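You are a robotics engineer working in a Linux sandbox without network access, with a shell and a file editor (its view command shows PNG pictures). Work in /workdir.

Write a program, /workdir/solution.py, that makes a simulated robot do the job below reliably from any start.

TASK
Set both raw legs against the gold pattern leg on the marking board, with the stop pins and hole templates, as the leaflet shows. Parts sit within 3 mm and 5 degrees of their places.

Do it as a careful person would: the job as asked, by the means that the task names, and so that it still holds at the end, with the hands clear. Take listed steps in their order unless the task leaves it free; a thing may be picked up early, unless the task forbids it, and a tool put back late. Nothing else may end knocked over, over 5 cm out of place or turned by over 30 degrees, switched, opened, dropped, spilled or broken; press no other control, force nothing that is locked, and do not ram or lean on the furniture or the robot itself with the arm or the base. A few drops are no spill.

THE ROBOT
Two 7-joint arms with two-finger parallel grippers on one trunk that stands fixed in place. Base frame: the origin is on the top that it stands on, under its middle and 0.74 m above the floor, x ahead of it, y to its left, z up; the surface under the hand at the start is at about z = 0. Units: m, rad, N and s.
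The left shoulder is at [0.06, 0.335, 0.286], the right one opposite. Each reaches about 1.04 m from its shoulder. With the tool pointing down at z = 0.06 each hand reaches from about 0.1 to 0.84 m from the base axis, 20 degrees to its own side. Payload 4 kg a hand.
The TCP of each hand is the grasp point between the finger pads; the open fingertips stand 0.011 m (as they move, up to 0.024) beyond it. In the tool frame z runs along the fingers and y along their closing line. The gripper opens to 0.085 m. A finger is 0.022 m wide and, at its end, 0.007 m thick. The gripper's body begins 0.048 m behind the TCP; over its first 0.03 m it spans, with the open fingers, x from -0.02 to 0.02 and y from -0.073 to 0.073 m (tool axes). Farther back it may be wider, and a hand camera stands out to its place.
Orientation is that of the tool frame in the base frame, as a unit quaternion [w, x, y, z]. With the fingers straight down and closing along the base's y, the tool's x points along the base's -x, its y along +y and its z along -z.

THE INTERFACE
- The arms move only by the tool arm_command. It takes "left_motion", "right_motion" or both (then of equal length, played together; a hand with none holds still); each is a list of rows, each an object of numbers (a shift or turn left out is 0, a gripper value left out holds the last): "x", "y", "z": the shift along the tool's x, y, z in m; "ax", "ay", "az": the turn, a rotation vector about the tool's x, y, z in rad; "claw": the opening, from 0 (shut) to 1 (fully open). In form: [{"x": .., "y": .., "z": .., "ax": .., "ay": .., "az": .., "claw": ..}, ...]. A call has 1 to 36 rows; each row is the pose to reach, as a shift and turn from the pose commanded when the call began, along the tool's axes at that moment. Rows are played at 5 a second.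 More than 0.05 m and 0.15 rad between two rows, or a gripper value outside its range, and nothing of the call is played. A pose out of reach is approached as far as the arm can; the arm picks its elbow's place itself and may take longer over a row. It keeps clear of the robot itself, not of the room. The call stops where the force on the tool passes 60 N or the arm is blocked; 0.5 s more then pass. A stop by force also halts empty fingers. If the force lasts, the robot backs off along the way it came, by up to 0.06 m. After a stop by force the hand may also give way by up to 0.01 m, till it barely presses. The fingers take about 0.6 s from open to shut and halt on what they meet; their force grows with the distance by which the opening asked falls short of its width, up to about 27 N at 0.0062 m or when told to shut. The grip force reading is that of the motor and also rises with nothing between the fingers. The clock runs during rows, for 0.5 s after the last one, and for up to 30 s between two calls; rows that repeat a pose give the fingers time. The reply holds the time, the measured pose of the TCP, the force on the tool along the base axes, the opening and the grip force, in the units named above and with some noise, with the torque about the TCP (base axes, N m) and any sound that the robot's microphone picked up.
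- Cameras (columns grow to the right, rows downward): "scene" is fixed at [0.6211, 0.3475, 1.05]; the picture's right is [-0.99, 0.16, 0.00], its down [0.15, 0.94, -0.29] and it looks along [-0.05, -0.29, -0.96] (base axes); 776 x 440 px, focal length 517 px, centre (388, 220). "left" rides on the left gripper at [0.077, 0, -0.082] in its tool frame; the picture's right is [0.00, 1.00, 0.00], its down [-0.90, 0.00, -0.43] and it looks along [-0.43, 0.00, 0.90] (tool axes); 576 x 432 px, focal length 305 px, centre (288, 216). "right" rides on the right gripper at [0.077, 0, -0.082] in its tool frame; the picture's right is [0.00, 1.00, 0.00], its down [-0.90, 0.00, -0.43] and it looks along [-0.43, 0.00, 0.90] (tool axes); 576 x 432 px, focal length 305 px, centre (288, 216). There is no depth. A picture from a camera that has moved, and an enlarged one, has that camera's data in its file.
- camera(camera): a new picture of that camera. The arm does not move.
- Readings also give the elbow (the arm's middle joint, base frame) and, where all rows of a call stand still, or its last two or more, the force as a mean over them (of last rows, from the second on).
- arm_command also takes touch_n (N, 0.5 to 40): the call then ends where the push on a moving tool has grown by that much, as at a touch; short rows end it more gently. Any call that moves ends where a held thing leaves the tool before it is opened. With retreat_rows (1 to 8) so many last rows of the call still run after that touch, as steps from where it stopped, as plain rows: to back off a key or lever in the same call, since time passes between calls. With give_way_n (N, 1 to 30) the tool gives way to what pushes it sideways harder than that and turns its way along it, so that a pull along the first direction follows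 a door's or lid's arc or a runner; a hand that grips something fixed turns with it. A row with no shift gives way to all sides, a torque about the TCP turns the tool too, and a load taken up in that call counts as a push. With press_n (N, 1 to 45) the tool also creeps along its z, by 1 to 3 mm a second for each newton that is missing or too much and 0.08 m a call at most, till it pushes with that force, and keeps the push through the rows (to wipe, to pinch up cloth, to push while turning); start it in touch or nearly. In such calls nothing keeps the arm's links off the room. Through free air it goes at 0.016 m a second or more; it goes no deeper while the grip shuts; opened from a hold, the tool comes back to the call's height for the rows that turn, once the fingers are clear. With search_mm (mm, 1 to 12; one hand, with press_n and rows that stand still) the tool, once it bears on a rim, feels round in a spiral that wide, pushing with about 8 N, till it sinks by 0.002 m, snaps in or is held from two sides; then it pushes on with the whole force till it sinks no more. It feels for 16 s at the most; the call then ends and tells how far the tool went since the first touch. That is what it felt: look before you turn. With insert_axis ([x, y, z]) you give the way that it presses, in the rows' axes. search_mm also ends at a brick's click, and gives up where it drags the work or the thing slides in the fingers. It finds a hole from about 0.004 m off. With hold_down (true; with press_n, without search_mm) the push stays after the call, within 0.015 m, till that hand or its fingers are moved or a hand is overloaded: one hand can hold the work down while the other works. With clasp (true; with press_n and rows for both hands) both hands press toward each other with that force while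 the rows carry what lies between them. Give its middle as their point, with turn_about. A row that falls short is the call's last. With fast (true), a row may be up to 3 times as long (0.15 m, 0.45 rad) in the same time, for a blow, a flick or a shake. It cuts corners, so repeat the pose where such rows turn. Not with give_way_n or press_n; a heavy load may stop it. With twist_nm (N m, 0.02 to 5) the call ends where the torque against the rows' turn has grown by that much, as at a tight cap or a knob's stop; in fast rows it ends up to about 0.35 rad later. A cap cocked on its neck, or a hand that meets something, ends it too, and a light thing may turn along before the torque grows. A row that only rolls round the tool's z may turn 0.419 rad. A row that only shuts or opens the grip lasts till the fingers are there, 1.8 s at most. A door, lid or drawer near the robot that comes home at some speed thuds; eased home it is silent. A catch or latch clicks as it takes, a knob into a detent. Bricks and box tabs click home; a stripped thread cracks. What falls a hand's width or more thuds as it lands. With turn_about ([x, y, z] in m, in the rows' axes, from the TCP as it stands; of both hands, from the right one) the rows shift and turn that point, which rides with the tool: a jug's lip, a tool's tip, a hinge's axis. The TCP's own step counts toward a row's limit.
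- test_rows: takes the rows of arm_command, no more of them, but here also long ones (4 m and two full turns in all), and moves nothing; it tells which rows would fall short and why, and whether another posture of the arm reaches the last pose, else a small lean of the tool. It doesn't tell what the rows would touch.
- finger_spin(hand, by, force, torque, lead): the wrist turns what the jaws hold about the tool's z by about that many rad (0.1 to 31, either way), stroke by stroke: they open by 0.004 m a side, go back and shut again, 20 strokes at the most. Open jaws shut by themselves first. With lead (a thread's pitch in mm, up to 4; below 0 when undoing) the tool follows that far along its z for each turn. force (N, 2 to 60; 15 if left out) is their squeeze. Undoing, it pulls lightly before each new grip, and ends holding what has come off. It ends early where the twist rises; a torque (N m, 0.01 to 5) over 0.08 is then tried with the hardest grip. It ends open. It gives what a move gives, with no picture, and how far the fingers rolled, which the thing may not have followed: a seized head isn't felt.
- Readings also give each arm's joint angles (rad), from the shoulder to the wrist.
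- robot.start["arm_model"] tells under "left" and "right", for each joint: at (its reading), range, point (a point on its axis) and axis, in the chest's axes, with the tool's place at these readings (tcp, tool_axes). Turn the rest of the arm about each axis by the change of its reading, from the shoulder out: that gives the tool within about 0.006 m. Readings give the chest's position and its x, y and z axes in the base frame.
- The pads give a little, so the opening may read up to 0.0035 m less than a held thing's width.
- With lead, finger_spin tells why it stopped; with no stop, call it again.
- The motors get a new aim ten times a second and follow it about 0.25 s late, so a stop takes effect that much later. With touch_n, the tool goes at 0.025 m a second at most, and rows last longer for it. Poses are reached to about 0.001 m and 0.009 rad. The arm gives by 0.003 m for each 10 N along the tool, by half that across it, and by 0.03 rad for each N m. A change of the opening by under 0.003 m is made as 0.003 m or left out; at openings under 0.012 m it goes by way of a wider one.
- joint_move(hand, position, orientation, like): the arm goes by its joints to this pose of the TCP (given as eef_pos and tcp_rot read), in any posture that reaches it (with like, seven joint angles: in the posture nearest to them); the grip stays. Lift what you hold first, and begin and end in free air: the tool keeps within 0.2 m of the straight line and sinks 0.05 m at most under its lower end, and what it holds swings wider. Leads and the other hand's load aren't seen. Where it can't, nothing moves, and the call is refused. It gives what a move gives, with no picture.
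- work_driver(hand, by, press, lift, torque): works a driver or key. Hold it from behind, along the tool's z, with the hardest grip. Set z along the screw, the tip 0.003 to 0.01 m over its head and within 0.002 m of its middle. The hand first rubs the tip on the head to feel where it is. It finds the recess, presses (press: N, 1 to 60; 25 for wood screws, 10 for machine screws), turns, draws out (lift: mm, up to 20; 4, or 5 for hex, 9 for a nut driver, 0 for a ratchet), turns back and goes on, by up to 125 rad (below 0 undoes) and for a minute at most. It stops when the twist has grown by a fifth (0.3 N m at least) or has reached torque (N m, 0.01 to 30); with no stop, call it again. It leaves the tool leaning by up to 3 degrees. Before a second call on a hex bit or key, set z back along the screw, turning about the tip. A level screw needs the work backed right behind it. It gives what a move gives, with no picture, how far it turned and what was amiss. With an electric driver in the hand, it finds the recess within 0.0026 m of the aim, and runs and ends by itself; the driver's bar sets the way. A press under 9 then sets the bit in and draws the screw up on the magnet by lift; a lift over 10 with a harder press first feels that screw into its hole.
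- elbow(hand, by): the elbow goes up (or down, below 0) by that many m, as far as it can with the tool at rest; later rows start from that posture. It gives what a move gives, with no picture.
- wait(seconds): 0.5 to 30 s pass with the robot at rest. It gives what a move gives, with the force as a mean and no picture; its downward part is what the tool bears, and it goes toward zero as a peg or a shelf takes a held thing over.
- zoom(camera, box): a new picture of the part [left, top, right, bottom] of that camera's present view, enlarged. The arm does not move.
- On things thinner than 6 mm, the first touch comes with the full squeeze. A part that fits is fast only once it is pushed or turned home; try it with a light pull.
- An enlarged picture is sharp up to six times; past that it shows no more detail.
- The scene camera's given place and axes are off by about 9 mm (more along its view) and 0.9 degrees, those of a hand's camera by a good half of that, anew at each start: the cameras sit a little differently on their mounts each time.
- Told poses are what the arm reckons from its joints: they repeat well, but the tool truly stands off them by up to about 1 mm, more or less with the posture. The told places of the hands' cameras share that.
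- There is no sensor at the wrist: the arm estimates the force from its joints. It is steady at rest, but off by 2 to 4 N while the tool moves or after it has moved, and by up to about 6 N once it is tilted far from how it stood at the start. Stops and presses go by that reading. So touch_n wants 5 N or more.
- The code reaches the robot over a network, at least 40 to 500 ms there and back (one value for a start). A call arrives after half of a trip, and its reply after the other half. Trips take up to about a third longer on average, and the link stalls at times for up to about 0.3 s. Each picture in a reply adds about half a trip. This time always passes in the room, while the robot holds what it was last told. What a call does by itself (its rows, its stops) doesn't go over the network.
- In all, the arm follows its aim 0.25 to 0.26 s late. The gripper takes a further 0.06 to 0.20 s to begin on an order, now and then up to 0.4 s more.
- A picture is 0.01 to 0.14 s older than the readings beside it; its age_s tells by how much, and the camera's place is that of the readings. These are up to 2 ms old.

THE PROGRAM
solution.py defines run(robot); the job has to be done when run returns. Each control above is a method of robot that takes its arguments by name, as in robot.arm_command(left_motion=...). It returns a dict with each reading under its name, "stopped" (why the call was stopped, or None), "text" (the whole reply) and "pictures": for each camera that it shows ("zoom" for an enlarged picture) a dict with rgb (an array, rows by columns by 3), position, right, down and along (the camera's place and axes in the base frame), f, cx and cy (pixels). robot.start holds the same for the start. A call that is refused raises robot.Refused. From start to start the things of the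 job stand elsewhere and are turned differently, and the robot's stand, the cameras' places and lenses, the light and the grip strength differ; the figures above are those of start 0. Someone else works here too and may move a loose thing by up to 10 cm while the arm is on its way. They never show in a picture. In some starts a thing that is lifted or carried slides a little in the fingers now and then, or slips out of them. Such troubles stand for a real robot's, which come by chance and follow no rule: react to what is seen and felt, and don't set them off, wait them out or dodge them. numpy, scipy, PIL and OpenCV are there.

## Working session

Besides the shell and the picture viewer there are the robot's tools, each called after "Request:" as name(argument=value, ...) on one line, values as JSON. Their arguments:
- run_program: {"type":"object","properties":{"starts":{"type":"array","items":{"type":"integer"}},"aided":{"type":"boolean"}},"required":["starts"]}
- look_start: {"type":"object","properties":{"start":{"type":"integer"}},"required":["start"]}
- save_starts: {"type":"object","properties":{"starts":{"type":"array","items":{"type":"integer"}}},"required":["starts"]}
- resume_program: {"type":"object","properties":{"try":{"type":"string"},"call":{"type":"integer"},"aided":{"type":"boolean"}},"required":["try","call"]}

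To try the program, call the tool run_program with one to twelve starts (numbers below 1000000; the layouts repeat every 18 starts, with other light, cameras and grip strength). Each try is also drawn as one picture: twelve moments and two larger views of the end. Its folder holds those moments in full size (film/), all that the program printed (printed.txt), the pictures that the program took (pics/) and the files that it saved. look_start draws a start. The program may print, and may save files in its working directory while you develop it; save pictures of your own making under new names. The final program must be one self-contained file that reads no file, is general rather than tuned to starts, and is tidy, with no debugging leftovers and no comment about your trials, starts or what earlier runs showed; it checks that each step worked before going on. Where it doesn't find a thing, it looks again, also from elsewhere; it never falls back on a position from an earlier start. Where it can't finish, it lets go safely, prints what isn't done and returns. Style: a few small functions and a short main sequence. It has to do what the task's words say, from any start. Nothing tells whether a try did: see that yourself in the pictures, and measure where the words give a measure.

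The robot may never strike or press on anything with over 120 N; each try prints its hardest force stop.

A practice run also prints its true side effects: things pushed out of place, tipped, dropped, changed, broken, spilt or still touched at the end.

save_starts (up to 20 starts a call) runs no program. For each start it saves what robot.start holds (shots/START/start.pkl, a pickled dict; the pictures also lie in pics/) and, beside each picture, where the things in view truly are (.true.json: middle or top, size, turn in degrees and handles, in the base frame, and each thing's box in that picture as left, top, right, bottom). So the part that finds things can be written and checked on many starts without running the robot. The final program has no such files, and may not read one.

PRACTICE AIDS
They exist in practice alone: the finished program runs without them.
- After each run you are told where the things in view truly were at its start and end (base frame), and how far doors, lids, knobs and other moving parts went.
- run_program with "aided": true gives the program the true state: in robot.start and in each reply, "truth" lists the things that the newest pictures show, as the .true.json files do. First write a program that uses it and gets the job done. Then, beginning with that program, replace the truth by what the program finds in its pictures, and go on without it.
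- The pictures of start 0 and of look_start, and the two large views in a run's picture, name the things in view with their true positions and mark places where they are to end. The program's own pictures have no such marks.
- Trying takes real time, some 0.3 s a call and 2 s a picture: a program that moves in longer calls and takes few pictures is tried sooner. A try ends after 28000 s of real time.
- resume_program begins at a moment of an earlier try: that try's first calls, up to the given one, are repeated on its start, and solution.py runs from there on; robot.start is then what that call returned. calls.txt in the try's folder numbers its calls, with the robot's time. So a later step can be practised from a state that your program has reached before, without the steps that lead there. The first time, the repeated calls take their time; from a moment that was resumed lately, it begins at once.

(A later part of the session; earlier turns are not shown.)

```bash
cd /workdir && cat src/70_job.py; cat devhook.py 2>/dev/null; cat mk.sh build.sh ed.py lg.sh
```

```text
# ---------------------------------------------------------------- the job

HOVER = 22 * MM
PROBES = [(0, 0), (1.5, 0), (-1.5, 0), (0, 1.5), (0, -1.5), (3, 0), (-3, 0)]    # mm along and across the line of sight


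def over(bench, step, goal, height, aside):
    """A pose above the goal; above a step's place it is over the seat's rim and so many biases aside."""
    if not step:
        return raised(goal, height)
    return shifted(raised(goal, step.kind.sink + height), bench.board.pose[:3, :3] @ step.bias * aside * MM)


def choose(bench, step):
    """The easiest move of a loose part to the step's place, or else to a spot where it can be taken anew."""
    goal, parts = bench.place_of(step).pose, [thing for thing in bench.loose() if thing.kind is step.kind]
    for aim, count in [(step, 0), (None, 60), (None, 200)]:
        spots, best, least = free_spots(step.kind, bench.things, bench.board, count), None, np.inf
        options = [move for part in parts
                   for move in islice(moves(bench.arms, part, goal, bench.besides(part), spots, bench.setbacks / 2), 8)]
        for move in sorted(options, key=lambda move: move.cost):
            start, end = np.array([raised(move.thing.pose, LIFT), over(bench, aim, move.goal, HOVER, 12)]) @ move.grip.pose
            _, cost = find_way(move.arm.shoulder, start, end, move.grip.width, bench.besides(move.thing),
                               Thing(step.kind, inv(move.grip.pose)), 15 * (least - move.cost))
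            if move.cost + cost / 15 < least:
                best, least = replace(move, step=aim), move.cost + cost / 15
        if best:
            return best
    bench.things = [thing for thing in bench.things if thing not in parts]
    raise Trouble(f"no {step.kind.name} can be brought to its place")


def approach(bench, move):
    bench.park(bench.other(move.arm))
    move.arm.set_gap(move.grip.width + FINGER_ROOM)
    bench.travel(move.arm, move.thing.pose @ move.grip.pose @ BACK_OFF)


def take(bench, move):
    """Close in on the thing in stages, looking at it before each, then grip and lift it."""
    arm, thing, grip = move.arm, move.thing, move.grip
    bench.things.remove(thing)
    for ahead in (pose((0, 0, -0.035)), np.eye(4)):
        if not bench.locate(arm.pictures(thing), thing):
            raise Trouble(f"the {thing.kind.name} is not where it was")
        aim = thing.pose @ grip.pose @ ahead
        if not arm.slide(aim, 0.005, touch_n=10) and difference(arm.tool, aim)[0] > 3 * MM:
            raise Trouble("the fingers met something on their way")
    arm.set_gap(0)
    if abs(arm.gap - grip.width) > 4.5 * MM:
        raise Trouble(f"the fingers missed the {thing.kind.name}")
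    arm.load = thing.moved(inv(arm.tool))
    if not arm.slide(raised(arm.tool, LIFT), 0.006):
        raise Trouble(f"the {thing.kind.name} did not come up")


def sight_in(bench, move):
    """Measure how the load sits in the fingers; return its goal as the same pictures show it."""
    arm, held = move.arm, move.arm.load.moved(move.arm.tool)
    views = arm.pictures(held, Thing(held.kind, move.goal))
    held = held.moved(offset(views, [held], bench.things, HELD, 4 * MM, arm.tool))
    if quality(views[1], held, bench.things) < SURE:
        raise Trouble(f"the {held.kind.name} does not sit in the fingers as it should")
    arm.load = held.moved(inv(arm.tool))
    return bench.drift(views, held) @ move.goal if move.step else move.goal


def put(bench, move):
    """Carry the load to its goal and lower it by sight and touch till it is down."""
    arm, step = move.arm, move.step

    def lower(goal, height, aside, pace):
        arm.slide(over(bench, step, goal, height, aside) @ inv(arm.load.pose), pace, touch_n=15)

    bench.travel(arm, over(bench, step, move.goal, HOVER, 12) @ inv(arm.load.pose))
    across = arm.tool[:3, 1] * (1, 1, 0)
    for probe in np.array(PROBES) * MM @ [np.cross(across, (0, 0, 1)), across]:
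        lower(sight_in(bench, move), 8 * MM, 6, 0.005)
        goal = shifted(sight_in(bench, move), probe)
        lower(goal, 3.5 * MM, 6, 0.003)
        lower(goal, 3.5 * MM, 1, 0.003)
        lower(goal, -4 * MM - (step.kind.sink if step else 0), 1, 0.002)
        if (arm.tool @ arm.load.pose)[2, 3] < goal[2, 3] + 3 * MM:
            return
        lower(goal, 12 * MM, 1, 0.005)
    raise Trouble(f"the {move.thing.kind.name} does not go down")


def put_back(bench, move):
    """Set down what the hand still holds, where it came from if there is a way."""
    arm = move.arm
    with suppress(Trouble):
        if arm.load:
            bench.travel(arm, raised(move.thing.pose, LIFT) @ inv(arm.load.pose))
    with suppress(Trouble):
        if arm.load:
            arm.slide(raised(arm.tool, -arm.tool[2, 3]), 0.003, touch_n=10)


def let_go(move):
    """Open the fingers and draw them back; return the part as it was last between them."""
    arm = move.arm
    part = arm.load.moved(arm.tool) if arm.load else Thing(move.thing.kind, arm.tool @ inv(move.grip.pose))
    arm.load = None
    arm.set_gap(move.grip.width + FINGER_ROOM)
    arm.slide(arm.tool @ BACK_OFF, 0.008)
    return part


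def note(bench, trouble):
    print(f"Trying again: {trouble}")
    bench.setbacks += 1


def carry_out(bench, move):
    """Take the part, put it down and see what came of it."""
    arm, step = move.arm, move.step
    approach(bench, move)
    try:
        take(bench, move)
        put(bench, move)
    except Trouble as trouble:
        note(bench, trouble)
        put_back(bench, move)
        step = None
    part = let_go(move)
    if not step:
        bench.find_anew(arm, part)
        return
    bench.seat(step)
    if not bench.sight_seat(arm, arm.picture(), step)[1]:
        bench.inspect()


def work_on(bench, step):
    """Look where the parts are now, and move one toward the step's place."""
    nearest = min((thing.middle for thing in bench.loose() if thing.kind is step.kind), default=bench.board.middle,
                  key=lambda middle: norm(middle - bench.board.middle))
    bench.survey((2 * nearest + bench.board.middle) / 3)
    if step not in bench.seated:
        carry_out(bench, choose(bench, step))


def do_steps(bench):
    """Work through the steps in order, till a look from above shows all parts in their seats."""
    turns = dict.fromkeys(STEPS, 12)
    while step := next((step for step in STEPS if step not in bench.seated), None):
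        if not turns[step]:
            raise Trouble(f"the {step.name} could not be seated")
        turns[step] -= 1
        try:
            work_on(bench, step)
            if len(bench.seated) == len(STEPS):
                bench.inspect()
        except Trouble as trouble:
            note(bench, trouble)


def run(robot):
    bench = Bench(robot)
    try:
        bench.find_board()
        for arm in bench.arms:
            bench.calibrate(arm, 0.43)
        bench.survey(apply(bench.board.pose, (0.25, 0, 0))[0])
        for arm in bench.arms:
            with suppress(Trouble):
                bench.calibrate(arm, 0.16)
        do_steps(bench)
    except Trouble as trouble:
        print(f"Stopped: {trouble}. Not done:", ", ".join(step.name for step in STEPS if step not in bench.seated))
    for arm in bench.arms:
        with suppress(Trouble):
            bench.park(arm)


# ==== DEV
import pickle as _pk, time as _time, traceback as _tb
np.set_printoptions(precision=3,suppress=True,linewidth=200)
_log=open("log.txt","w") if __name__!="solution" else None
_print=print
def print(*a):
    _print(*a,file=_log,flush=True)
    if len(a)==1 and ': ' in a[0] or str(a[0]).startswith('Stopped'): _print(*a)
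_n=[0]; _G=[0]; _B=[]; _calls=[0]
_hv=hand_in_view
def hand_in_view(g): _G[0]=g; return _hv(g)
_vi=View.__init__
def _init(self,picture,mount,wood,hand):
    _vi(self,picture,mount,wood,hand); _n[0]+=1; self.n=_n[0]; self.rgb=picture['rgb']; _calls[0]+=1
    cv2.imwrite('p%03d.jpg'%self.n,picture['rgb'][:,:,::-1],[1,95])
    b=_B[0]
    _pk.dump(dict(pic={k:v for k,v in picture.items() if k!='rgb'},mount=mount,wood=wood,tool=hand.pose,gap=_G[0],truth=_T[0],things=[(t.kind.name,t.pose) for t in b.things],
      load=[(a.load.kind.name,a.tool@a.load.pose) for a in b.arms if a.load]),open('p%03d.pk'%self.n,'wb'))
View.__init__=_init
_bi=Bench.__init__
_T=[None]
class _Rob:
    def __init__(s,r): s.r=r
    def __getattr__(s,n):
        f=getattr(s.r,n)
        if n not in ('camera','zoom'): return f
        def g(**k):
            r=f(**k); _T[0]=r.get('truth') or _T[0]; return r
        return g
def _binit(self,robot): _bi(self,_Rob(robot)); _B.append(self)
def _tru(th):
    T=_T[0]; T=T.get('things',[]) if isinstance(T,dict) else T
    c=[t for t in T or [] if t['name']==th.kind.name and 'centre' in t]
    if not c: return ''
    t=min(c,key=lambda t:norm(t['centre']-th.middle)); e=(th.middle-t['centre'])*1000
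    return '[%s err %s y%.0f t%.0f]'%('TRUE' if norm(e)<9 else 'FALSE',e.round(0),t.get('yaw',0),t.get('tilt',0))
Bench.__init__=_binit
def _desc(th):
    p=th.pose; return '%s %s yaw %.1f tilt %.1f'%(th.kind.name,(th.middle*1000).round(1),np.degrees(np.arctan2(p[1,0],p[0,0])),np.degrees(np.arccos(min(1,p[2,2]))))
def _d(a,b,m):
    return '%s mm %s deg'%(((apply(b,m)-apply(a,m))[0]*1000).round(1),np.degrees(turn_of(b@inv(a))).round(1))
_q=quality; _Q=[]; _FITS=[]
def quality(view,thing,things,*a):
    q=_q(view,thing,things,*a); _Q.append((q,view.n,thing)); _FITS.append((view.n,thing.kind.name,thing.pose.copy(),q)); return q
def _qs(): return ' '.join('p%d:%.2f'%(n,q) for q,n,_ in _Q)
def _wrap(owner,name,after,before=None):
    f=getattr(owner,name) if owner else globals()[name]
    def g(*a,**k):
        _Q.clear(); t=_time.process_time(); s=before(*a) if before else None
        try: r=f(*a,**k)
        except Trouble as e: print('  !!',name,e,_qs()); raise
        after(r,s,_time.process_time()-t,*a,**k); return r
    if owner: setattr(owner,name,g)
    else: globals()[name]=g
def _ident(r,s,t,self,arm,view,kind,spot,rests):
    b=max(_Q,key=lambda e:e[0]) if _Q else None
    print('    identify',kind.name,(spot*1000).round(),'p%d/%d'%(view.n,_n[0]),'OK '+_desc(r)+_tru(r) if r else 'no',np.round(sorted([e[0] for e in _Q])[::-1][:4],2))
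_wrap(Bench,'identify',_ident)
_wrap(Bench,'locate',lambda r,s,t,self,views,th: print('    locate','ok' if r else 'LOST',_desc(th),_d(s,th.pose,th.kind.shape.middle),_qs(),_tru(th)),lambda self,v,th:th.pose.copy())
_wrap(Bench,'travel',lambda r,s,t,self,arm,*g: print('  travel',arm.side,(arm.tool[:3,3]*1000).round(),'tilt %.0f'%np.degrees(np.arccos(min(1,-arm.tool[2,2]))),'elbow %.0f'%(1000*norm(arm.elbow-posture(arm.shoulder,arm.tool[None])[1][0])),'j',np.round(arm.last[arm.side+'_joint angles'],1),'t',arm.last['time'],'call',_calls[0],'cpu %.1f'%t))
_wrap(Bench,'calibrate',lambda r,s,t,self,arm,h: print("calib",arm.side,(arm.mount[:3,3]*1000).round(1),(turn_of(arm.mount)*1000).round(1),_desc(self.board),'wood',arm.wood.round(2)))
_rd=Arm.read
def _read(self,reply): self.last=reply; return _rd(self,reply)
Arm.read=_read
def _call(self,control,**a):
    try: reply=control(**a)
    except self.robot.Refused as e: print('    REFUSED',e); return False
    was=self.tool; _calls[0]+=1; self.read(reply); s=self.side; self.parked=False
    if 'like' in a:
        d=difference(pose(a['position'],Rotation.from_quat(np.roll(a['orientation'],-1)).as_rotvec()),self.tool); dj=np.abs(np.subtract(a['like'],reply[s+'_joint angles'])).max()
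        if d[0]>0.006 or d[1]>0.04 or dj>0.3: print('      SWING off #%d'%_calls[0],np.round(d,3),np.round(a['like'],2),reply[s+'_joint angles'])
    if s+'_motion' in a:
        r=a[s+'_motion'][-1]; aim=was@pose([r.get(k,0) for k in 'xyz'],[r.get(k,0) for k in ('ax','ay','az')]); d=difference(aim,self.tool)
        if not reply['stopped'] and (d[0]>0.006 or d[1]>0.04): print('      SHORT #%d'%_calls[0],np.round(d,3),'j',reply[s+'_joint angles'],'model',posture(self.shoulder,aim[None])[0][0].round(2),reply['text'][:200].replace('\n',' '))
    if reply['stopped'] or 'touch_n' in a or 'press_n' in a or 'claw' in a.get(s+'_motion',[{}])[0]:
        print('      #%d'%_calls[0],(self.tool[:3,3]*1000).round(1),'F',reply[s+'_force'],'gap %.1f'%(self.gap*1000),'STOP '+reply['stopped'] if reply['stopped'] else '')
    for l in reply['text'].split('\n'):
        if 'sound' in l.lower() or 'heard' in l.lower(): print('      SOUND',l)
    return not reply['stopped']
Arm.call=_call
def _ch(r,s,t,bench,step):
    m,direct=r,r.step; tl=lambda T:round(np.degrees(np.arccos(min(1,-T[2,2]))))
    print('CHOOSE',step.name,'direct' if direct else 'detour to %s'%_desc(Thing(step.kind,m.goal)),m.arm.side,_desc(m.thing),'cost %.1f tilt %d/%d w%d'%(m.cost,tl(m.thing.pose@m.grip.pose),tl(m.goal@m.grip.pose),m.grip.width*1000),'cpu %.1f'%t)
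_wrap(None,'choose',_ch)
_wrap(None,'take',lambda *a:None); _wrap(None,'put',lambda *a:None)
def _si(r,s,t,bench,move):
    arm,goal=move.arm,move.goal
    now=arm.tool@arm.load.pose
    print('    sight load',_d(arm.tool@s,now,np.zeros(3)),'board',_d(goal,r,np.zeros(3)),'to go',_d(now,r,np.zeros(3)),_qs(),_tru(Thing(arm.load.kind,now)))
_wrap(None,'sight_in',_si,lambda bench,m:m.arm.load.pose.copy())
_rf=refine; _R=[0]
def refine(views,thing,*a):
    r=_rf(views,thing,*a); _R[0]=_d(thing.pose,r.pose,thing.kind.shape.middle); return r
_wrap(Bench,'sight_seat',lambda r,s,t,bench,arm,view,step:print('SEAT',step.name,'YES' if r[1] else 'NO',_R[0],_qs()))
_run=run
def run(robot):
    try: _run(robot)
    except Exception as e: print(_tb.format_exc()); _print('EXC',repr(e))
    print('END cpu',_time.process_time(),'board',_B[0].board and _desc(_B[0].board))
    _pk.dump(_FITS,open('fits.pk','wb'))
#!/bin/bash
cd /workdir; ./build.sh; cat lib.py devhook.py $1 > solution.py; python3 -c "import solution"
#!/bin/bash
cd /workdir; cat src/*.py > lib.py
import glob
def sub(a,b,n=1):
    hits=[f for f in sorted(glob.glob('/workdir/src/*.py')) if a in open(f).read()]
    assert len(hits)==1,(hits,a)
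    s=open(hits[0]).read(); assert s.count(a)==n,(s.count(a),a); open(hits[0],'w').write(s.replace(a,b))
def cut(a,z,b):
    """replace from a up to (not including) z"""
    hits=[f for f in sorted(glob.glob('/workdir/src/*.py')) if a in open(f).read()]
    assert len(hits)==1,(hits,a)
    s=open(hits[0]).read(); assert s.count(a)==1; i=s.index(a); j=s.index(z,i+1) if z else len(s); open(hits[0],'w').write(s[:i]+b+s[j:])
#!/bin/bash
# compact log: lg.sh run [from-pattern]
grep -v "identify.* no \|  travel \|locate ok\|^calib" $(ls -d runs/$1* | head -1)/log.txt | sed 's/stopped in row/row/; s/; the commanded pose is now the measured one//' | cut -c1-${W:-190}
```

```bash
cd /workdir && cp -r src src_ctx5 && cat dev.py sh.py; echo ----; cat tfall.py; echo ----; cat tplan.py; echo ---; cat lay.py | head -30; cat drop.py
```

```text
from lib import *
import lib,pickle,glob,time,json
from mont import mont
np.set_printoptions(precision=3,suppress=True,linewidth=170)
def rundir(run): return sorted(glob.glob('runs/%s*'%run),key=len)[0]
def load(f): return pickle.load(open(f,'rb'))
def draw(view,rgb,things,others=(),col=(0,255,0),scale=1):
    im=np.ascontiguousarray(rgb[:,:,::-1]); im=cv2.resize(im,None,fx=scale,fy=scale,interpolation=cv2.INTER_CUBIC)
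    for th in things:
        b=view.outline(th,list(others)); s=th.kind.shape
        if not len(b): continue
        e=(view.pixels(apply(th.pose,s.at[b]+0.6*s.half[b]*[[[-1]],[[1]]]))+.5)*scale-.5
        for p,q in zip(*e): cv2.line(im,tuple((p*16).astype(int)),tuple((q*16).astype(int)),col,1,cv2.LINE_AA,4)
    return im
def txt(im,t): cv2.putText(im,t,(4,16),0,0.55,(0,0,0),3); cv2.putText(im,t,(4,16),0,0.55,(0,255,255),1); return im
def desc(th):
    p=th.pose; return '%s %s yaw %.1f tilt %.1f'%(th.kind.name,(th.middle*1000).round(1),np.degrees(np.arctan2(p[1,0],p[0,0])),np.degrees(np.arccos(min(1,p[2,2]))))
KINDS={k.name:k for k in (GOLD,RAW,PIN,TEMPLATE,BLOCK,LEAFLET,BOARD,WALL,STAND)}
def rec(run,n):
    d=rundir(run); r=load('%s/p%03d.pk'%(d,n)); p=r['pic']; p['rgb']=cv2.imread('%s/p%03d.jpg'%(d,n))[:,:,::-1]
    v=View(p,r['mount'],r['wood'],Thing(hand_in_view(r['gap']),r['tool'])); v.rgb=p['rgb']
    return v,[Thing(KINDS[k],P) for k,P in r['things']]
def show(run,ns,cols=3,scale=1,out='v/a.png',plain=False):
    d=rundir(run); F=load(d+'/fits.pk'); ims=[]
    for n in ns:
        v,th=rec(run,n); fs=[f for f in F if f[0]==n]
        best={}
        for f in fs:
            key=(f[1],)+tuple((f[2][:2,3]/0.08).round())
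            if key not in best or f[3]>best[key][3]: best[key]=f
        T=[Thing(KINDS[f[1]],f[2]) for f in best.values()]
        oth=[t for t in th if all(t.kind is not x.kind or norm(t.middle-x.middle)>0.02 for x in T)]
        ims.append(txt(draw(v,v.rgb,[] if plain else T,oth,scale=scale),'p%d '%n+' '.join('%.2f'%f[3] for f in best.values())))
    mont(out,ims,cols)
import sys
from dev import *
a=sys.argv; o=dict(x.split('=') for x in a if '=' in x)
show(a[1],[int(x) for x in a[2:] if '=' not in x],int(o.get('c',3)),float(o.get('s',1)),plain='p' in o)
----
from tplan import *
import sys
rng=np.random.default_rng(int(sys.argv[1])); N=int(sys.argv[2]); which=eval(sys.argv[3])
def room(th,things):
    a=clearance((th.skin+(0,0,1e-4))@np.eye(3,4),things)
    return min([a]+[th.kind.shape.distance(apply(inv(th.pose),o.skin)).min() for o in things if o.kind not in (WALL,STAND)])
def fallen(b,part,st):
    oth=b.besides(part); k=st.kind
    while True:
        g=b.place_of(st).middle; u=rng.random()
        p=g+rng.normal(0,0.05,3) if u<0.4 else g+(part.middle-g)*rng.random()+rng.normal(0,0.05,3)
        r=rng.integers(1 if k is not TEMPLATE else 0,len(k.rests)); rest=k.rests[r]
        if k is TEMPLATE and r>3 and rng.random()<0.7: continue
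        th=Thing(k,spin(z=rng.uniform(0,360))@rest); th=th.moved(pose((p-th.middle)*(1,1,0)))
        for z in (0,0.016,0.019):
            t=th.moved(pose((0,0,z+1e-4)))
            if room(t,oth)>0: break
        else: continue
        under=np.r_[t.middle[:2],z-0.001,0][None]
        if z and clearance(under,oth)>0: continue
        if k is PIN and rng.random()<0.6:
            d=np.cross(t.pose[:3,2],(0,0,1))*rng.choice([-1,1])*0.001
            for i in range(60):
                n=t.moved(pose(d))
                if room(n,oth)<=0: break
                if z and clearance(np.r_[n.middle[:2],z-0.001,0][None],oth)>0: break
                t=n
        return t,r
for n in range(N):
    s=rng.integers(18); i=rng.choice(which); b=bench_of(s); ok=True
    for st in STEPS[:i+1]:
        c=[p for p in b.loose() if p.kind is st.kind]
        if not c: ok=False; break
        part=c[rng.integers(len(c))]
        if st is not STEPS[i]: part.pose=b.place_of(st).pose; b.seated[st]=part
    if not ok: continue
    t,r=fallen(b,part,st); part.pose=t.pose
    rest=[p for p in b.loose() if p.kind is st.kind and p is not part]
    lo=b.loose; b.loose=lambda: [p for p in lo() if p not in rest]
    P=part.pose.copy(); loc=apply(inv(b.board.pose),part.middle)[0]*1000; out=[]; t0=time.time()
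    k=do(b,st,lambda *a: out.append(' '.join(map(str,a))))
    print('L%d %-20s rest %d at %s moves %d t %.0f'%(s,st.name,r,loc.round(),k,time.time()-t0),'FAIL' if not k else '', '' if k and k<4 else '\n'+'\n'.join(out),flush=True)
    if not k: pickle.dump((s,i,P,[(x.kind.name,x.pose) for x in b.things if x is not part]),open('v/fail_%s_%d.pk'%(sys.argv[1],n),'wb'))
----
import time,sys
from lib import *
import lib,lay
KINDS={k.name:k for k in (GOLD,RAW,PIN,TEMPLATE,BLOCK,LEAFLET)}
def from_truth(t):
    k=KINDS[t['name']]; c=np.array(t['centre'])
    if k is LEAFLET: return Thing(k,pose(np.r_[c[:2],0])@spin(z=t['yaw']+90))
    R=spin(z=t['yaw'])@spin(y=t['tilt']); 
    h={GOLD:.089,RAW:.089,PIN:.028,TEMPLATE:.011,BLOCK:.011}[k]
    return Thing(k,pose(c)@R@pose((0,0,-h)))
class A:
    def __init__(s,n,y): s.side=n; s.shoulder=np.array([.06,y,.286])
import pickle,cv2
BD={6:(.2924,-.1478),9:(.35,.011),11:(.283,-.24),15:(.344,-.243),0:(.556,.005),5:(.508,-.043)}
def board_of(s):
    if s in BD: return pose(np.r_[BD[s],0])@spin(z=-90 if s in(0,5) else 0)
    st=pickle.load(open(f'shots/{s}/start.pkl','rb')); p=st['pictures']['scene']
    im=np.log(p['rgb'].astype('f4')+8); a=im[...,0]-im[...,2]
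    m=(cv2.GaussianBlur(a,(0,0),1)<-0.25).astype('u1'); n,l,stt,c=cv2.connectedComponentsWithStats(m); k=1+stt[1:,4].argmax()
    v,u=np.nonzero(l==k); d=np.outer((u-p['cx'])/p['f'],p['right'])+np.outer((v-p['cy'])/p['f'],p['down'])+p['along']
    X=p['position']+d*((0.016-p['position'][2])/d[:,2:]); lo,hi=np.percentile(X,[0.3,99.7],axis=0)
    return pose(np.r_[(lo+hi)[:2]/2,0])@spin(z=-90 if s in(0,5) else 0)
def bench_of(s):
    b=Bench.__new__(Bench); b.arms=[A('left',.33),A('right',-.33)]
    b.wanted={LEAFLET: 1, GOLD: 1, RAW: 2, BLOCK: 1, TEMPLATE: 2, PIN: 2}; b.seated={}; b.setbacks=0
    b.board=Thing(BOARD,board_of(s))
    b.things=[b.board,Thing(WALL,b.board.pose@pose((0.44 if s in (0,5) else 0.42,0,0))),Thing(STAND,np.eye(4))]+[from_truth(t) for t in lay.things(s)]
    return b
tl=lambda T:round(np.degrees(np.arccos(min(1,-T[2,2]))))
def do(b,st,say=print,limit=5):
    for k in range(limit):
        t=time.time()
        try: m=choose(b,st)
        except Trouble: say('   %-20s NONE t %.0f'%(st.name,time.time()-t)); return 0
        t=time.time()-t
        ld=Thing(st.kind,inv(m.grip.pose)); s,e=np.array([raised(m.thing.pose,LIFT),over(b,m.step,m.goal,HOVER,12)])@m.grip.pose
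        way,c=find_way(m.arm.shoulder,s,e,m.grip.width,b.besides(m.thing),ld)
        say('   %-20s %s %-5s cost %.1f tilt %d/%d w%d'%(st.name,'direct' if m.step else 'detour',m.arm.side,m.cost,tl(m.thing.pose@m.grip.pose),tl(m.goal@m.grip.pose),m.grip.width*1000),'way',None if way is None else (len(way),int(1000*apply(way,ld.skin)[...,2].min(1).max()),int(c)),'t %.1f'%t)
        m.thing.pose=m.goal
        if m.step: b.seated[st]=m.thing; return k+1
    return 0
if __name__=='__main__':
  for s in map(int,sys.argv[1:]) if sys.argv[1:] else range(18):
    b=bench_of(s); print('== layout',s,b.board.pose[:2,3].round(3),flush=True)
    for st in STEPS:
        if any(p.kind is st.kind for p in b.loose()): do(b,st)
---
import json,glob,pickle,numpy as np
def things(s):
    out=[]
    for k in [d for d in glob.glob('shots/*') if int(d.split('/')[1])%18==s]:
        for f in glob.glob(k+'/pics/*.true.json'):
            for t in json.load(open(f))['things']:
                if not any(o['name']==t['name'] and np.linalg.norm(np.subtract(o['centre'],t['centre']))<0.012 for o in out): out.append(t)
    return sorted(out,key=lambda t:t['name'])
if __name__=='__main__':
    for s in range(18):
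        print(s,' | '.join('%s %d,%d,%d y%d%s'%(t['name'].split()[-1][:4] if 'leg' not in t['name'] else t['name'][:3],*(np.array(t['centre'])*1000).round(),t['yaw'],' t%d'%t['tilt'] if t['tilt'] else '') for t in things(s)))
    st=pickle.load(open('shots/0/start.pkl','rb')); print(st['arm_model'])
    for s in range(18):
        st=pickle.load(open(f'shots/{s}/start.pkl','rb')); print(s,st['left_eef_pos'],st['left_joint angles'],st['right_eef_pos'],st['right_joint angles'])

# ==== fault injection (practice only)
_DR=np.random.default_rng(int(_time.time())); _dropped=set(); _cur=[None]
_co=carry_out
def carry_out(bench,move): _cur[0]=next(s for s in STEPS if s not in bench.seated); _co(bench,move)
_tv=Bench.travel; _inj=[False]
def _travel(self,arm,*g):
    _inj[0]=bool(arm.load) and _cur[0] not in _dropped and _DR.random()<_P.get(arm.load.kind.name,0)
    try: return _tv(self,arm,*g)
    finally: _inj[0]=False
Bench.travel=_travel
_fo=Arm.follow
def _follow(self,way,**o):
    if not _inj[0]: return _fo(self,way,**o)
    _inj[0]=False; _dropped.add(_cur[0]); k=int(len(way)*_DR.random()**0.6)
    if k>6: _fo(self,way[:k-5])
    part=way[max(k-5,0):k+2]; steps=inv(self.tool)@part
    rows=[dict(zip(("x","y","z","ax","ay","az"),map(float,np.r_[s[:3,3],turn_of(s)]))) for s in steps]
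    for r in rows[-3:]: r['claw']=(self.gap+0.006)/0.085
    print('INJECT drop',self.load.kind.name,(self.load.moved(part[-1]).middle*1000).round(),k,len(way))
    self.play(rows); self.play([{'claw':0.0}]*3); return False
Arm.follow=_follow
_P={'gold pattern leg':0.7,'raw leg':0.7,'stop pin':0.9,'hole template':0.8}
```

```bash
cd /workdir && W=220 ./lg.sh 021_start0 | head -120
```

```text
    identify marking board [557.   2.  13.] p1/2 OK marking board [560.4   1.2  17.7] yaw -90.6 tilt 0.5 [0.62 0.62 0.47 0.47]
    identify leaflet [ 617. -340.   15.] p11/12 OK leaflet [ 590.4 -311.7  132.5] yaw -91.6 tilt 0.0[TRUE err [ 1. -1. -0.] y178 t0] [0.9  0.9  0.33 0.32]
    identify gold pattern leg [ 367. -118.   15.] p11/13 OK gold pattern leg [ 348.7 -120.    88.9] yaw 75.9 tilt 0.0[TRUE err [ 2. -0. -0.] y76 t0] [0.81 0.81 0.81 0.81]
    identify raw leg [804. -63.  15.] p11/14 OK raw leg [806.2 -60.8  88.9] yaw 177.8 tilt 0.0[TRUE err [ 1. -1. -0.] y178 t0] [0.72 0.72 0.71 0.7 ]
    identify pin block [326.  70.  11.] p34/36 OK pin block [321.4  69.3  11. ] yaw 179.9 tilt 0.0[TRUE err [ 1. -1. -0.] y180 t0] [0.81 0.81 0.81 0.81]
    identify hole template [367. 290.  11.] p34/37 OK hole template [369.8 287.8  11. ] yaw 70.6 tilt 0.0[TRUE err [ 2. -1. -0.] y71 t0] [0.83 0.83 0.83 0.83]
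    identify hole template [211.  74.  11.] p34/38 OK hole template [206.2  74.   11. ] yaw -106.0 tilt 0.0[TRUE err [ 2.  0. -0.] y-106 t0] [0.91 0.91 0.91 0.91]
    identify stop pin [448. 152.  15.] p34/41 OK stop pin [445.  149.8  28. ] yaw 12.4 tilt 0.0[TRUE err [ 1. -1.  0.] y-88 t0] [0.67 0.67 0.67 0.67]
    identify stop pin [343. 203.  15.] p34/42 OK stop pin [333.4 188.4  28. ] yaw -177.1 tilt 0.0[TRUE err [ 1. -1. -0.] y48 t0] [0.64 0.64 0.64 0.64]
    identify raw leg [807. -55.  15.] p43/44 OK raw leg [ 805.2 -100.7   47.8] yaw 98.5 tilt 90.0[FALSE err [  0. -41. -41.] y178 t0] [0.61]
CHOOSE gold pattern leg direct left gold pattern leg [ 348.1 -119.4   88.9] yaw 76.2 tilt 0.0 cost 3.7 tilt 0/0 w16 cpu 0.1
      #151 [ 60.6 580.1 435.9] F [0.7, -1.1, -1.4] gap 26.4 
    locate LOST gold pattern leg [ 348.1 -119.4   88.9] yaw 76.2 tilt 0.0 [0. 0. 0.] mm [ 0. -0.  0.] deg p54:0.00 p55:0.00 [FALSE err [ 37. -74.  -0.] y80 t0]
  !! take the gold pattern leg is not where it was p54:0.00 p55:0.00
Trying again: the gold pattern leg is not where it was
      #165 [ 371.9 -166.8  230.2] F [0.2, 0.7, 0.5] gap 26.4 
    identify gold pattern leg [308. -49.  15.] p56/57 OK gold pattern leg [311.6 -45.5  88.9] yaw 80.0 tilt 0.0[TRUE err [ 1. -0. -0.] y80 t0] [0.68 0.68 0.68 0.68]
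CHOOSE gold pattern leg direct right gold pattern leg [311.1 -44.6  88.9] yaw 80.6 tilt 0.0 cost 3.8 tilt 0/0 w16 cpu 0.1
      SWING off #183 [0.001 0.005] [-0.52  0.    0.    1.75 -0.14  1.3   0.54] [-0.215, -0.003, 0.311, 1.759, -0.145, 1.306, 0.557]
      SWING off #184 [0.001 0.002] [-0.87  0.    0.    1.75 -0.14  1.3   0.54] [-0.393, -0.007, 0.485, 1.763, -0.14, 1.306, 0.552]
      SWING off #185 [0.    0.004] [-1.22  0.    0.    1.75 -0.14  1.3   0.54] [-0.567, -0.017, 0.658, 1.77, -0.133, 1.3, 0.545]
      #188 [ 310.  -330.1  435.8] F [0.2, 0.7, -1.3] gap 26.0 
      #195 [346.4 -85.5 205.1] F [0.4, 0.3, -0.5] gap 26.0 
      #198 [346.4 -85.  170.6] F [-0.6, 0.1, -1.7] gap 26.0 
      #199 [346.3 -84.9 170.7] F [-1.6, 0.4, -1.7] gap 16.1 
      #201 [444.8 -31.4 217.5] F [-0.2, -1.7, -1.6] gap 0.0 STOP row 7 (right hand): the held thing left the tool
  !! travel the gold pattern leg slipped out of the fingers 
  !! put the gold pattern leg slipped out of the fingers 
Trying again: the gold pattern leg slipped out of the fingers
      #202 [444.6 -31.5 217.2] F [0.0, -1.8, -1.4] gap 26.0 
    identify gold pattern leg [399. -95.  15.] p63/64 OK gold pattern leg [ 376.9 -129.1   88.9] yaw -174.8 tilt 0.0[FALSE err [-2. 39. 41.] y6 t90] [0.47 0.47 0.47 0.45]
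CHOOSE gold pattern leg direct right gold pattern leg [ 376.7 -127.    88.9] yaw -174.3 tilt 0.0 cost 4.0 tilt 0/0 w16 cpu 0.1
      #215 [391.4 -45.9 320.5] F [0.3, -2.9, -0.2] gap 26.0 
    locate LOST gold pattern leg [ 376.7 -127.    88.9] yaw -174.3 tilt 0.0 [0. 0. 0.] mm [ 0.  0. -0.] deg p66:0.37 p67:0.33 [FALSE err [-2. 41. 41.] y6 t90]
  !! take the gold pattern leg is not where it was p66:0.37 p67:0.33
Trying again: the gold pattern leg is not where it was
      #221 [413.3 -89.5 230.2] F [0.3, 0.9, -2.7] gap 26.0 
    identify gold pattern leg [402. -93.  15.] p70/71 OK gold pattern leg [ 376.5 -127.2   88.9] yaw -174.5 tilt 0.0[FALSE err [-2. 41. 41.] y6 t90] [0.51 0.27 0.09 0.08]
CHOOSE gold pattern leg direct right gold pattern leg [ 376.9 -126.6   88.9] yaw -174.8 tilt 0.0 cost 4.7 tilt 15/15 w16 cpu 0.1
      #238 [380.5 -62.3 320.7] F [1.5, -1.5, -1.5] gap 26.0 
      #243 [413.5 -83.2 206.8] F [-1.6, 0.0, -0.7] gap 26.0 
      #246 [409.5 -84.  189.4] F [-0.3, -0.6, -1.0] gap 26.0 
      #247 [404.8 -84.1 172.2] F [-0.6, 0.4, -0.7] gap 26.0 
      #248 [404.8 -84.1 172.2] F [-0.6, 0.3, -0.6] gap 0.0 
  !! take the fingers missed the gold pattern leg p75:0.52 p76:0.54
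Trying again: the fingers missed the gold pattern leg
      #249 [404.8 -84.1 172.2] F [-0.6, 0.4, -0.6] gap 26.0 
    identify gold pattern leg [400. -93.  15.] p77/78 OK gold pattern leg [ 376.6 -127.    88.9] yaw -174.5 tilt 0.0[FALSE err [-2. 41. 41.] y6 t90] [0.55 0.54 0.14 0.13]
CHOOSE gold pattern leg direct right gold pattern leg [ 377.  -126.6   88.9] yaw -174.9 tilt 0.0 cost 5.4 tilt 15/15 w16 cpu 0.1
      #261 [380.5 -62.8 320.5] F [0.7, -0.4, -0.6] gap 26.0 
      #266 [414.  -83.8 206. ] F [0.4, -0.2, -0.4] gap 26.0 
      #269 [405.  -84.1 172.6] F [-2.1, -0.7, -0.7] gap 26.0 
      #270 [405.  -84.1 172.6] F [-2.1, -0.8, -0.7] gap 0.0 
  !! take the fingers missed the gold pattern leg p82:0.51 p83:0.53
Trying again: the fingers missed the gold pattern leg
      #271 [405.  -84.1 172.6] F [-2.1, -0.7, -0.7] gap 26.0 
    identify gold pattern leg [ 401. -103.   15.] p84/85 OK gold pattern leg [ 376.4 -126.8   88.9] yaw -174.3 tilt 0.0[FALSE err [-3. 41. 41.] y6 t90] [0.66 0.6  0.27 0.14]
CHOOSE gold pattern leg direct right gold pattern leg [ 377.  -126.4   88.9] yaw -174.9 tilt 0.0 cost 5.5 tilt 0/0 w16 cpu 0.1
      #283 [380.4 -62.9 320.6] F [1.6, -1.8, -1.2] gap 26.0 
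    locate LOST gold pattern leg [ 377.  -126.4   88.9] yaw -174.9 tilt 0.0 [0. 0. 0.] mm [-0. -0. -0.] deg p87:0.37 p88:0.34 [FALSE err [-2. 42. 41.] y6 t90]
  !! take the gold pattern leg is not where it was p87:0.37 p88:0.34
Trying again: the gold pattern leg is not where it was
      #289 [413.  -88.4 230.1] F [-0.1, -0.1, -1.3] gap 26.0 
    identify gold pattern leg [391. -92.  15.] p91/92 OK gold pattern leg [ 376.4 -127.1   88.9] yaw -174.5 tilt 0.0[FALSE err [-3. 41. 41.] y6 t90] [0.5  0.5  0.11 0.1 ]
CHOOSE gold pattern leg direct left gold pattern leg [ 376.8 -126.7   88.9] yaw -174.9 tilt 0.0 cost 6.1 tilt 0/0 w16 cpu 0.1
      #312 [ 59.9 580.  435.6] F [1.3, 1.3, -1.4] gap 26.4 
      #323 [405.7 -83.9 204.4] F [0.4, 0.2, 0.5] gap 26.4 
      #326 [405.3 -84.8 170.7] F [-0.3, 0.0, 1.4] gap 26.4 
      #327 [405.4 -84.9 170.8] F [-0.3, -0.1, 1.4] gap 0.0 
  !! take the fingers missed the gold pattern leg p96:0.35 p97:0.52
Trying again: the fingers missed the gold pattern leg
      #328 [405.3 -84.9 170.8] F [-0.3, 0.0, 1.4] gap 26.0 
      SWING off #371 [0.001 0.004] [-0.67  0.    0.    1.72 -0.    1.41  0.01] [-1.094, 0.016, -0.426, 1.714, 0.007, 1.41, -0.002]
      SWING off #373 [0.001 0.002] [ 0.45  0.    0.    1.72 -0.    1.41  0.01] [-0.037, 0.023, -0.496, 1.709, 0.009, 1.412, 0.0]
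    identify gold pattern leg [ 411. -109.   15.] p106/107 OK gold pattern leg [ 410.8 -166.7  109.2] yaw 6.2 tilt 91.0[FALSE err [32.  1. 61.] y6 t90] [0.55 0.19 0.19 0.18]
    locate LOST gold pattern leg [ 410.8 -166.7  109.2] yaw 6.2 tilt 91.0 [0. 0. 0.] mm [0. 0. 0.] deg p108:0.11 [FALSE err [32.  1. 61.] y6 t90]
    locate LOST gold pattern leg [ 410.8 -166.7  109.2] yaw 6.2 tilt 91.0 [0. 0. 0.] mm [0. 0. 0.] deg p109:0.09 [FALSE err [32.  1. 61.] y6 t90]
    identify gold pattern leg [ 400. -103.   15.] p108/110 OK gold pattern leg [ 334.8 -131.    47.8] yaw -84.4 tilt 90.0[FALSE err [-44.  37.  -0.] y6 t90] [0.5  0.5  0.47 0.46]
CHOOSE gold pattern leg detour to gold pattern leg [587.  265.7  88.9] yaw 2.6 tilt 0.0 left gold pattern leg [ 334.8 -131.    47.8] yaw -84.4 tilt 90.0 cost 28.7 tilt 30/60 w16 cpu 0.6
      #385 [469.9 -50.7 320.7] F [-0.6, -0.6, -0.6] gap 26.0 
    locate LOST gold pattern leg [ 334.8 -131.    47.8] yaw -84.4 tilt 90.0 [0. 0. 0.] mm [-0.  0. -0.] deg p111:0.08 p112:0.08 [FALSE err [-36.  29.  -0.] y-1 t90]
  !! take the gold pattern leg is not where it was p111:0.08 p112:0.08
Trying again: the gold pattern leg is not where it was
      #393 [318.3 -92.8  79.8] F [1.5, -2.4, 1.9] gap 26.0 
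    identify gold pattern leg [395. -82.  15.] p113/114 OK gold pattern leg [ 331.5 -115.2   47.8] yaw -93.1 tilt 90.0[FALSE err [-38.  43.  -0.] y-3 t90] [0.49 0.33 0.09 0.07]
CHOOSE gold pattern leg detour to gold pattern leg [545.3 257.4  88.9] yaw 12.8 tilt 0.0 left gold pattern leg [ 333.1 -115.4   47.8] yaw -93.0 tilt 90.0 cost 28.2 tilt 30/60 w16 cpu 0.7
      #418 [ 60.1 579.8 435.2] F [1.1, 0.7, -0.4] gap 26.0 
    locate LOST gold pattern leg [ 333.1 -115.4   47.8] yaw -93.0 tilt 90.0 [0. 0. 0.] mm [-0.  0.  0.] deg p116:0.07 p117:0.07 [FALSE err [-37.  50.  -0.] y-1 t90]
  !! take the gold pattern leg is not where it was p116:0.07 p117:0.07
Trying again: the gold pattern leg is not where it was
      #430 [321.1 -75.   80.5] F [0.9, 1.1, 5.0] gap 30.1 
    identify gold pattern leg [ 403. -105.   15.] p124/125 OK gold pattern leg [ 330.5 -126.1   47.8] yaw -89.6 tilt 90.0[FALSE err [-39.  41.  -0.] y1 t90] [0.62 0.52 0.27 0.27]
CHOOSE gold pattern leg detour to gold pattern leg [682.5 224.4  88.9] yaw -5.9 tilt 0.0 left gold pattern leg [ 329.8 -123.8   47.8] yaw -89.3 tilt 90.0 cost 29.5 tilt 45/45 w16 cpu 0.6
      #468 [ 59.6 579.8 435.5] F [0.0, 0.5, -1.2] gap 26.0 
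      #481 [313. -87.  51.] F [0.8, -0.3, 0.7] gap 26.0 
    locate LOST gold pattern leg [ 327.1 -126.9   47.8] yaw -89.6 tilt 90.0 [0. 0. 0.] mm [ 0.  0. -0.] deg p129:0.39 p130:0.38 [FALSE err [-43.  40.  -0.] y1 t90]
  !! take the gold pattern leg is not where it was p129:0.39 p130:0.38
Trying again: the gold pattern leg is not where it was
      #484 [312.9 -87.1  51.1] F [0.7, -0.4, 0.7] gap 26.0 
    identify gold pattern leg [ 393. -100.   15.] p139/140 OK gold pattern leg [ 369.4 -125.9   88.9] yaw -179.9 tilt 0.0[FALSE err [-1. 41. 41.] y1 t90] [0.6  0.6  0.55 0.55]
CHOOSE gold pattern leg direct right gold pattern leg [ 371.  -126.    88.9] yaw -179.9 tilt 0.0 cost 6.7 tilt 0/0 w16 cpu 0.1
      #525 [375.7 -61.9 320.8] F [-0.1, -2.2, -1.6] gap 26.0 
      #529 [405.1 -86.2 205.5] F [-1.3, -0.4, -1.8] gap 26.0 
      #532 [404.5 -85.8 187.9] F [-1.7, 0.1, -0.2] gap 26.0 
      #533 [404.1 -85.7 170.3] F [-0.8, -1.0, -0.7] gap 26.0 
      #534 [404.1 -85.7 170.4] F [-0.9, -1.0, -0.6] gap 0.0 
  !! take the fingers missed the gold pattern leg p144:0.51 p145:0.48
Trying again: the fingers missed the gold pattern leg
      #535 [404.2 -85.7 170.4] F [-0.9, -1.0, -0.6] gap 26.0 
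    identify gold pattern leg [ 404. -111.   15.] p148/149 OK gold pattern leg [ 370.5 -126.2   88.9] yaw -179.5 tilt 0.0[FALSE err [ 0. 41. 41.] y1 t90] [0.53 0.49 0.17 0.13]
CHOOSE gold pattern leg direct left gold pattern leg [ 371.  -126.1   88.9] yaw -179.9 tilt 0.0 cost 5.9 tilt 15/15 w16 cpu 0.1
      #560 [ 60.  580.5 435.5] F [1.7, -0.3, -1.3] gap 26.0 
      #572 [387.4 -87.6 200.9] F [1.0, 0.6, 1.8] gap 26.0 
      #575 [396.7 -86.1 167.4] F [0.3, -0.2, 1.1] gap 26.0 
      #576 [396.7 -86.2 167.5] F [0.2, 0.0, 0.4] gap 0.0 
  !! take the fingers missed the gold pattern leg p153:0.53 p154:0.52
Trying again: the fingers missed the gold pattern leg
      #577 [396.7 -86.2 167.6] F [0.1, 0.1, 0.4] gap 26.0 
    identify gold pattern leg [ 394. -111.   15.] p155/156 OK gold pattern leg [ 327.2 -129.8   47.8] yaw -88.8 tilt 90.0[FALSE err [-43.  37.  -0.] y1 t90] [0.49 0.46 0.   0.  ]
Stopped: the gold pattern leg could not be seated. Not done: gold pattern leg, left raw leg, far raw leg, left stop pin, far stop pin, near hole template, right hole template
```

```bash
cd /workdir && python3 sh.py 021_start0 63 64 84 85 124 125 c=3
```

```text
(no output)
```

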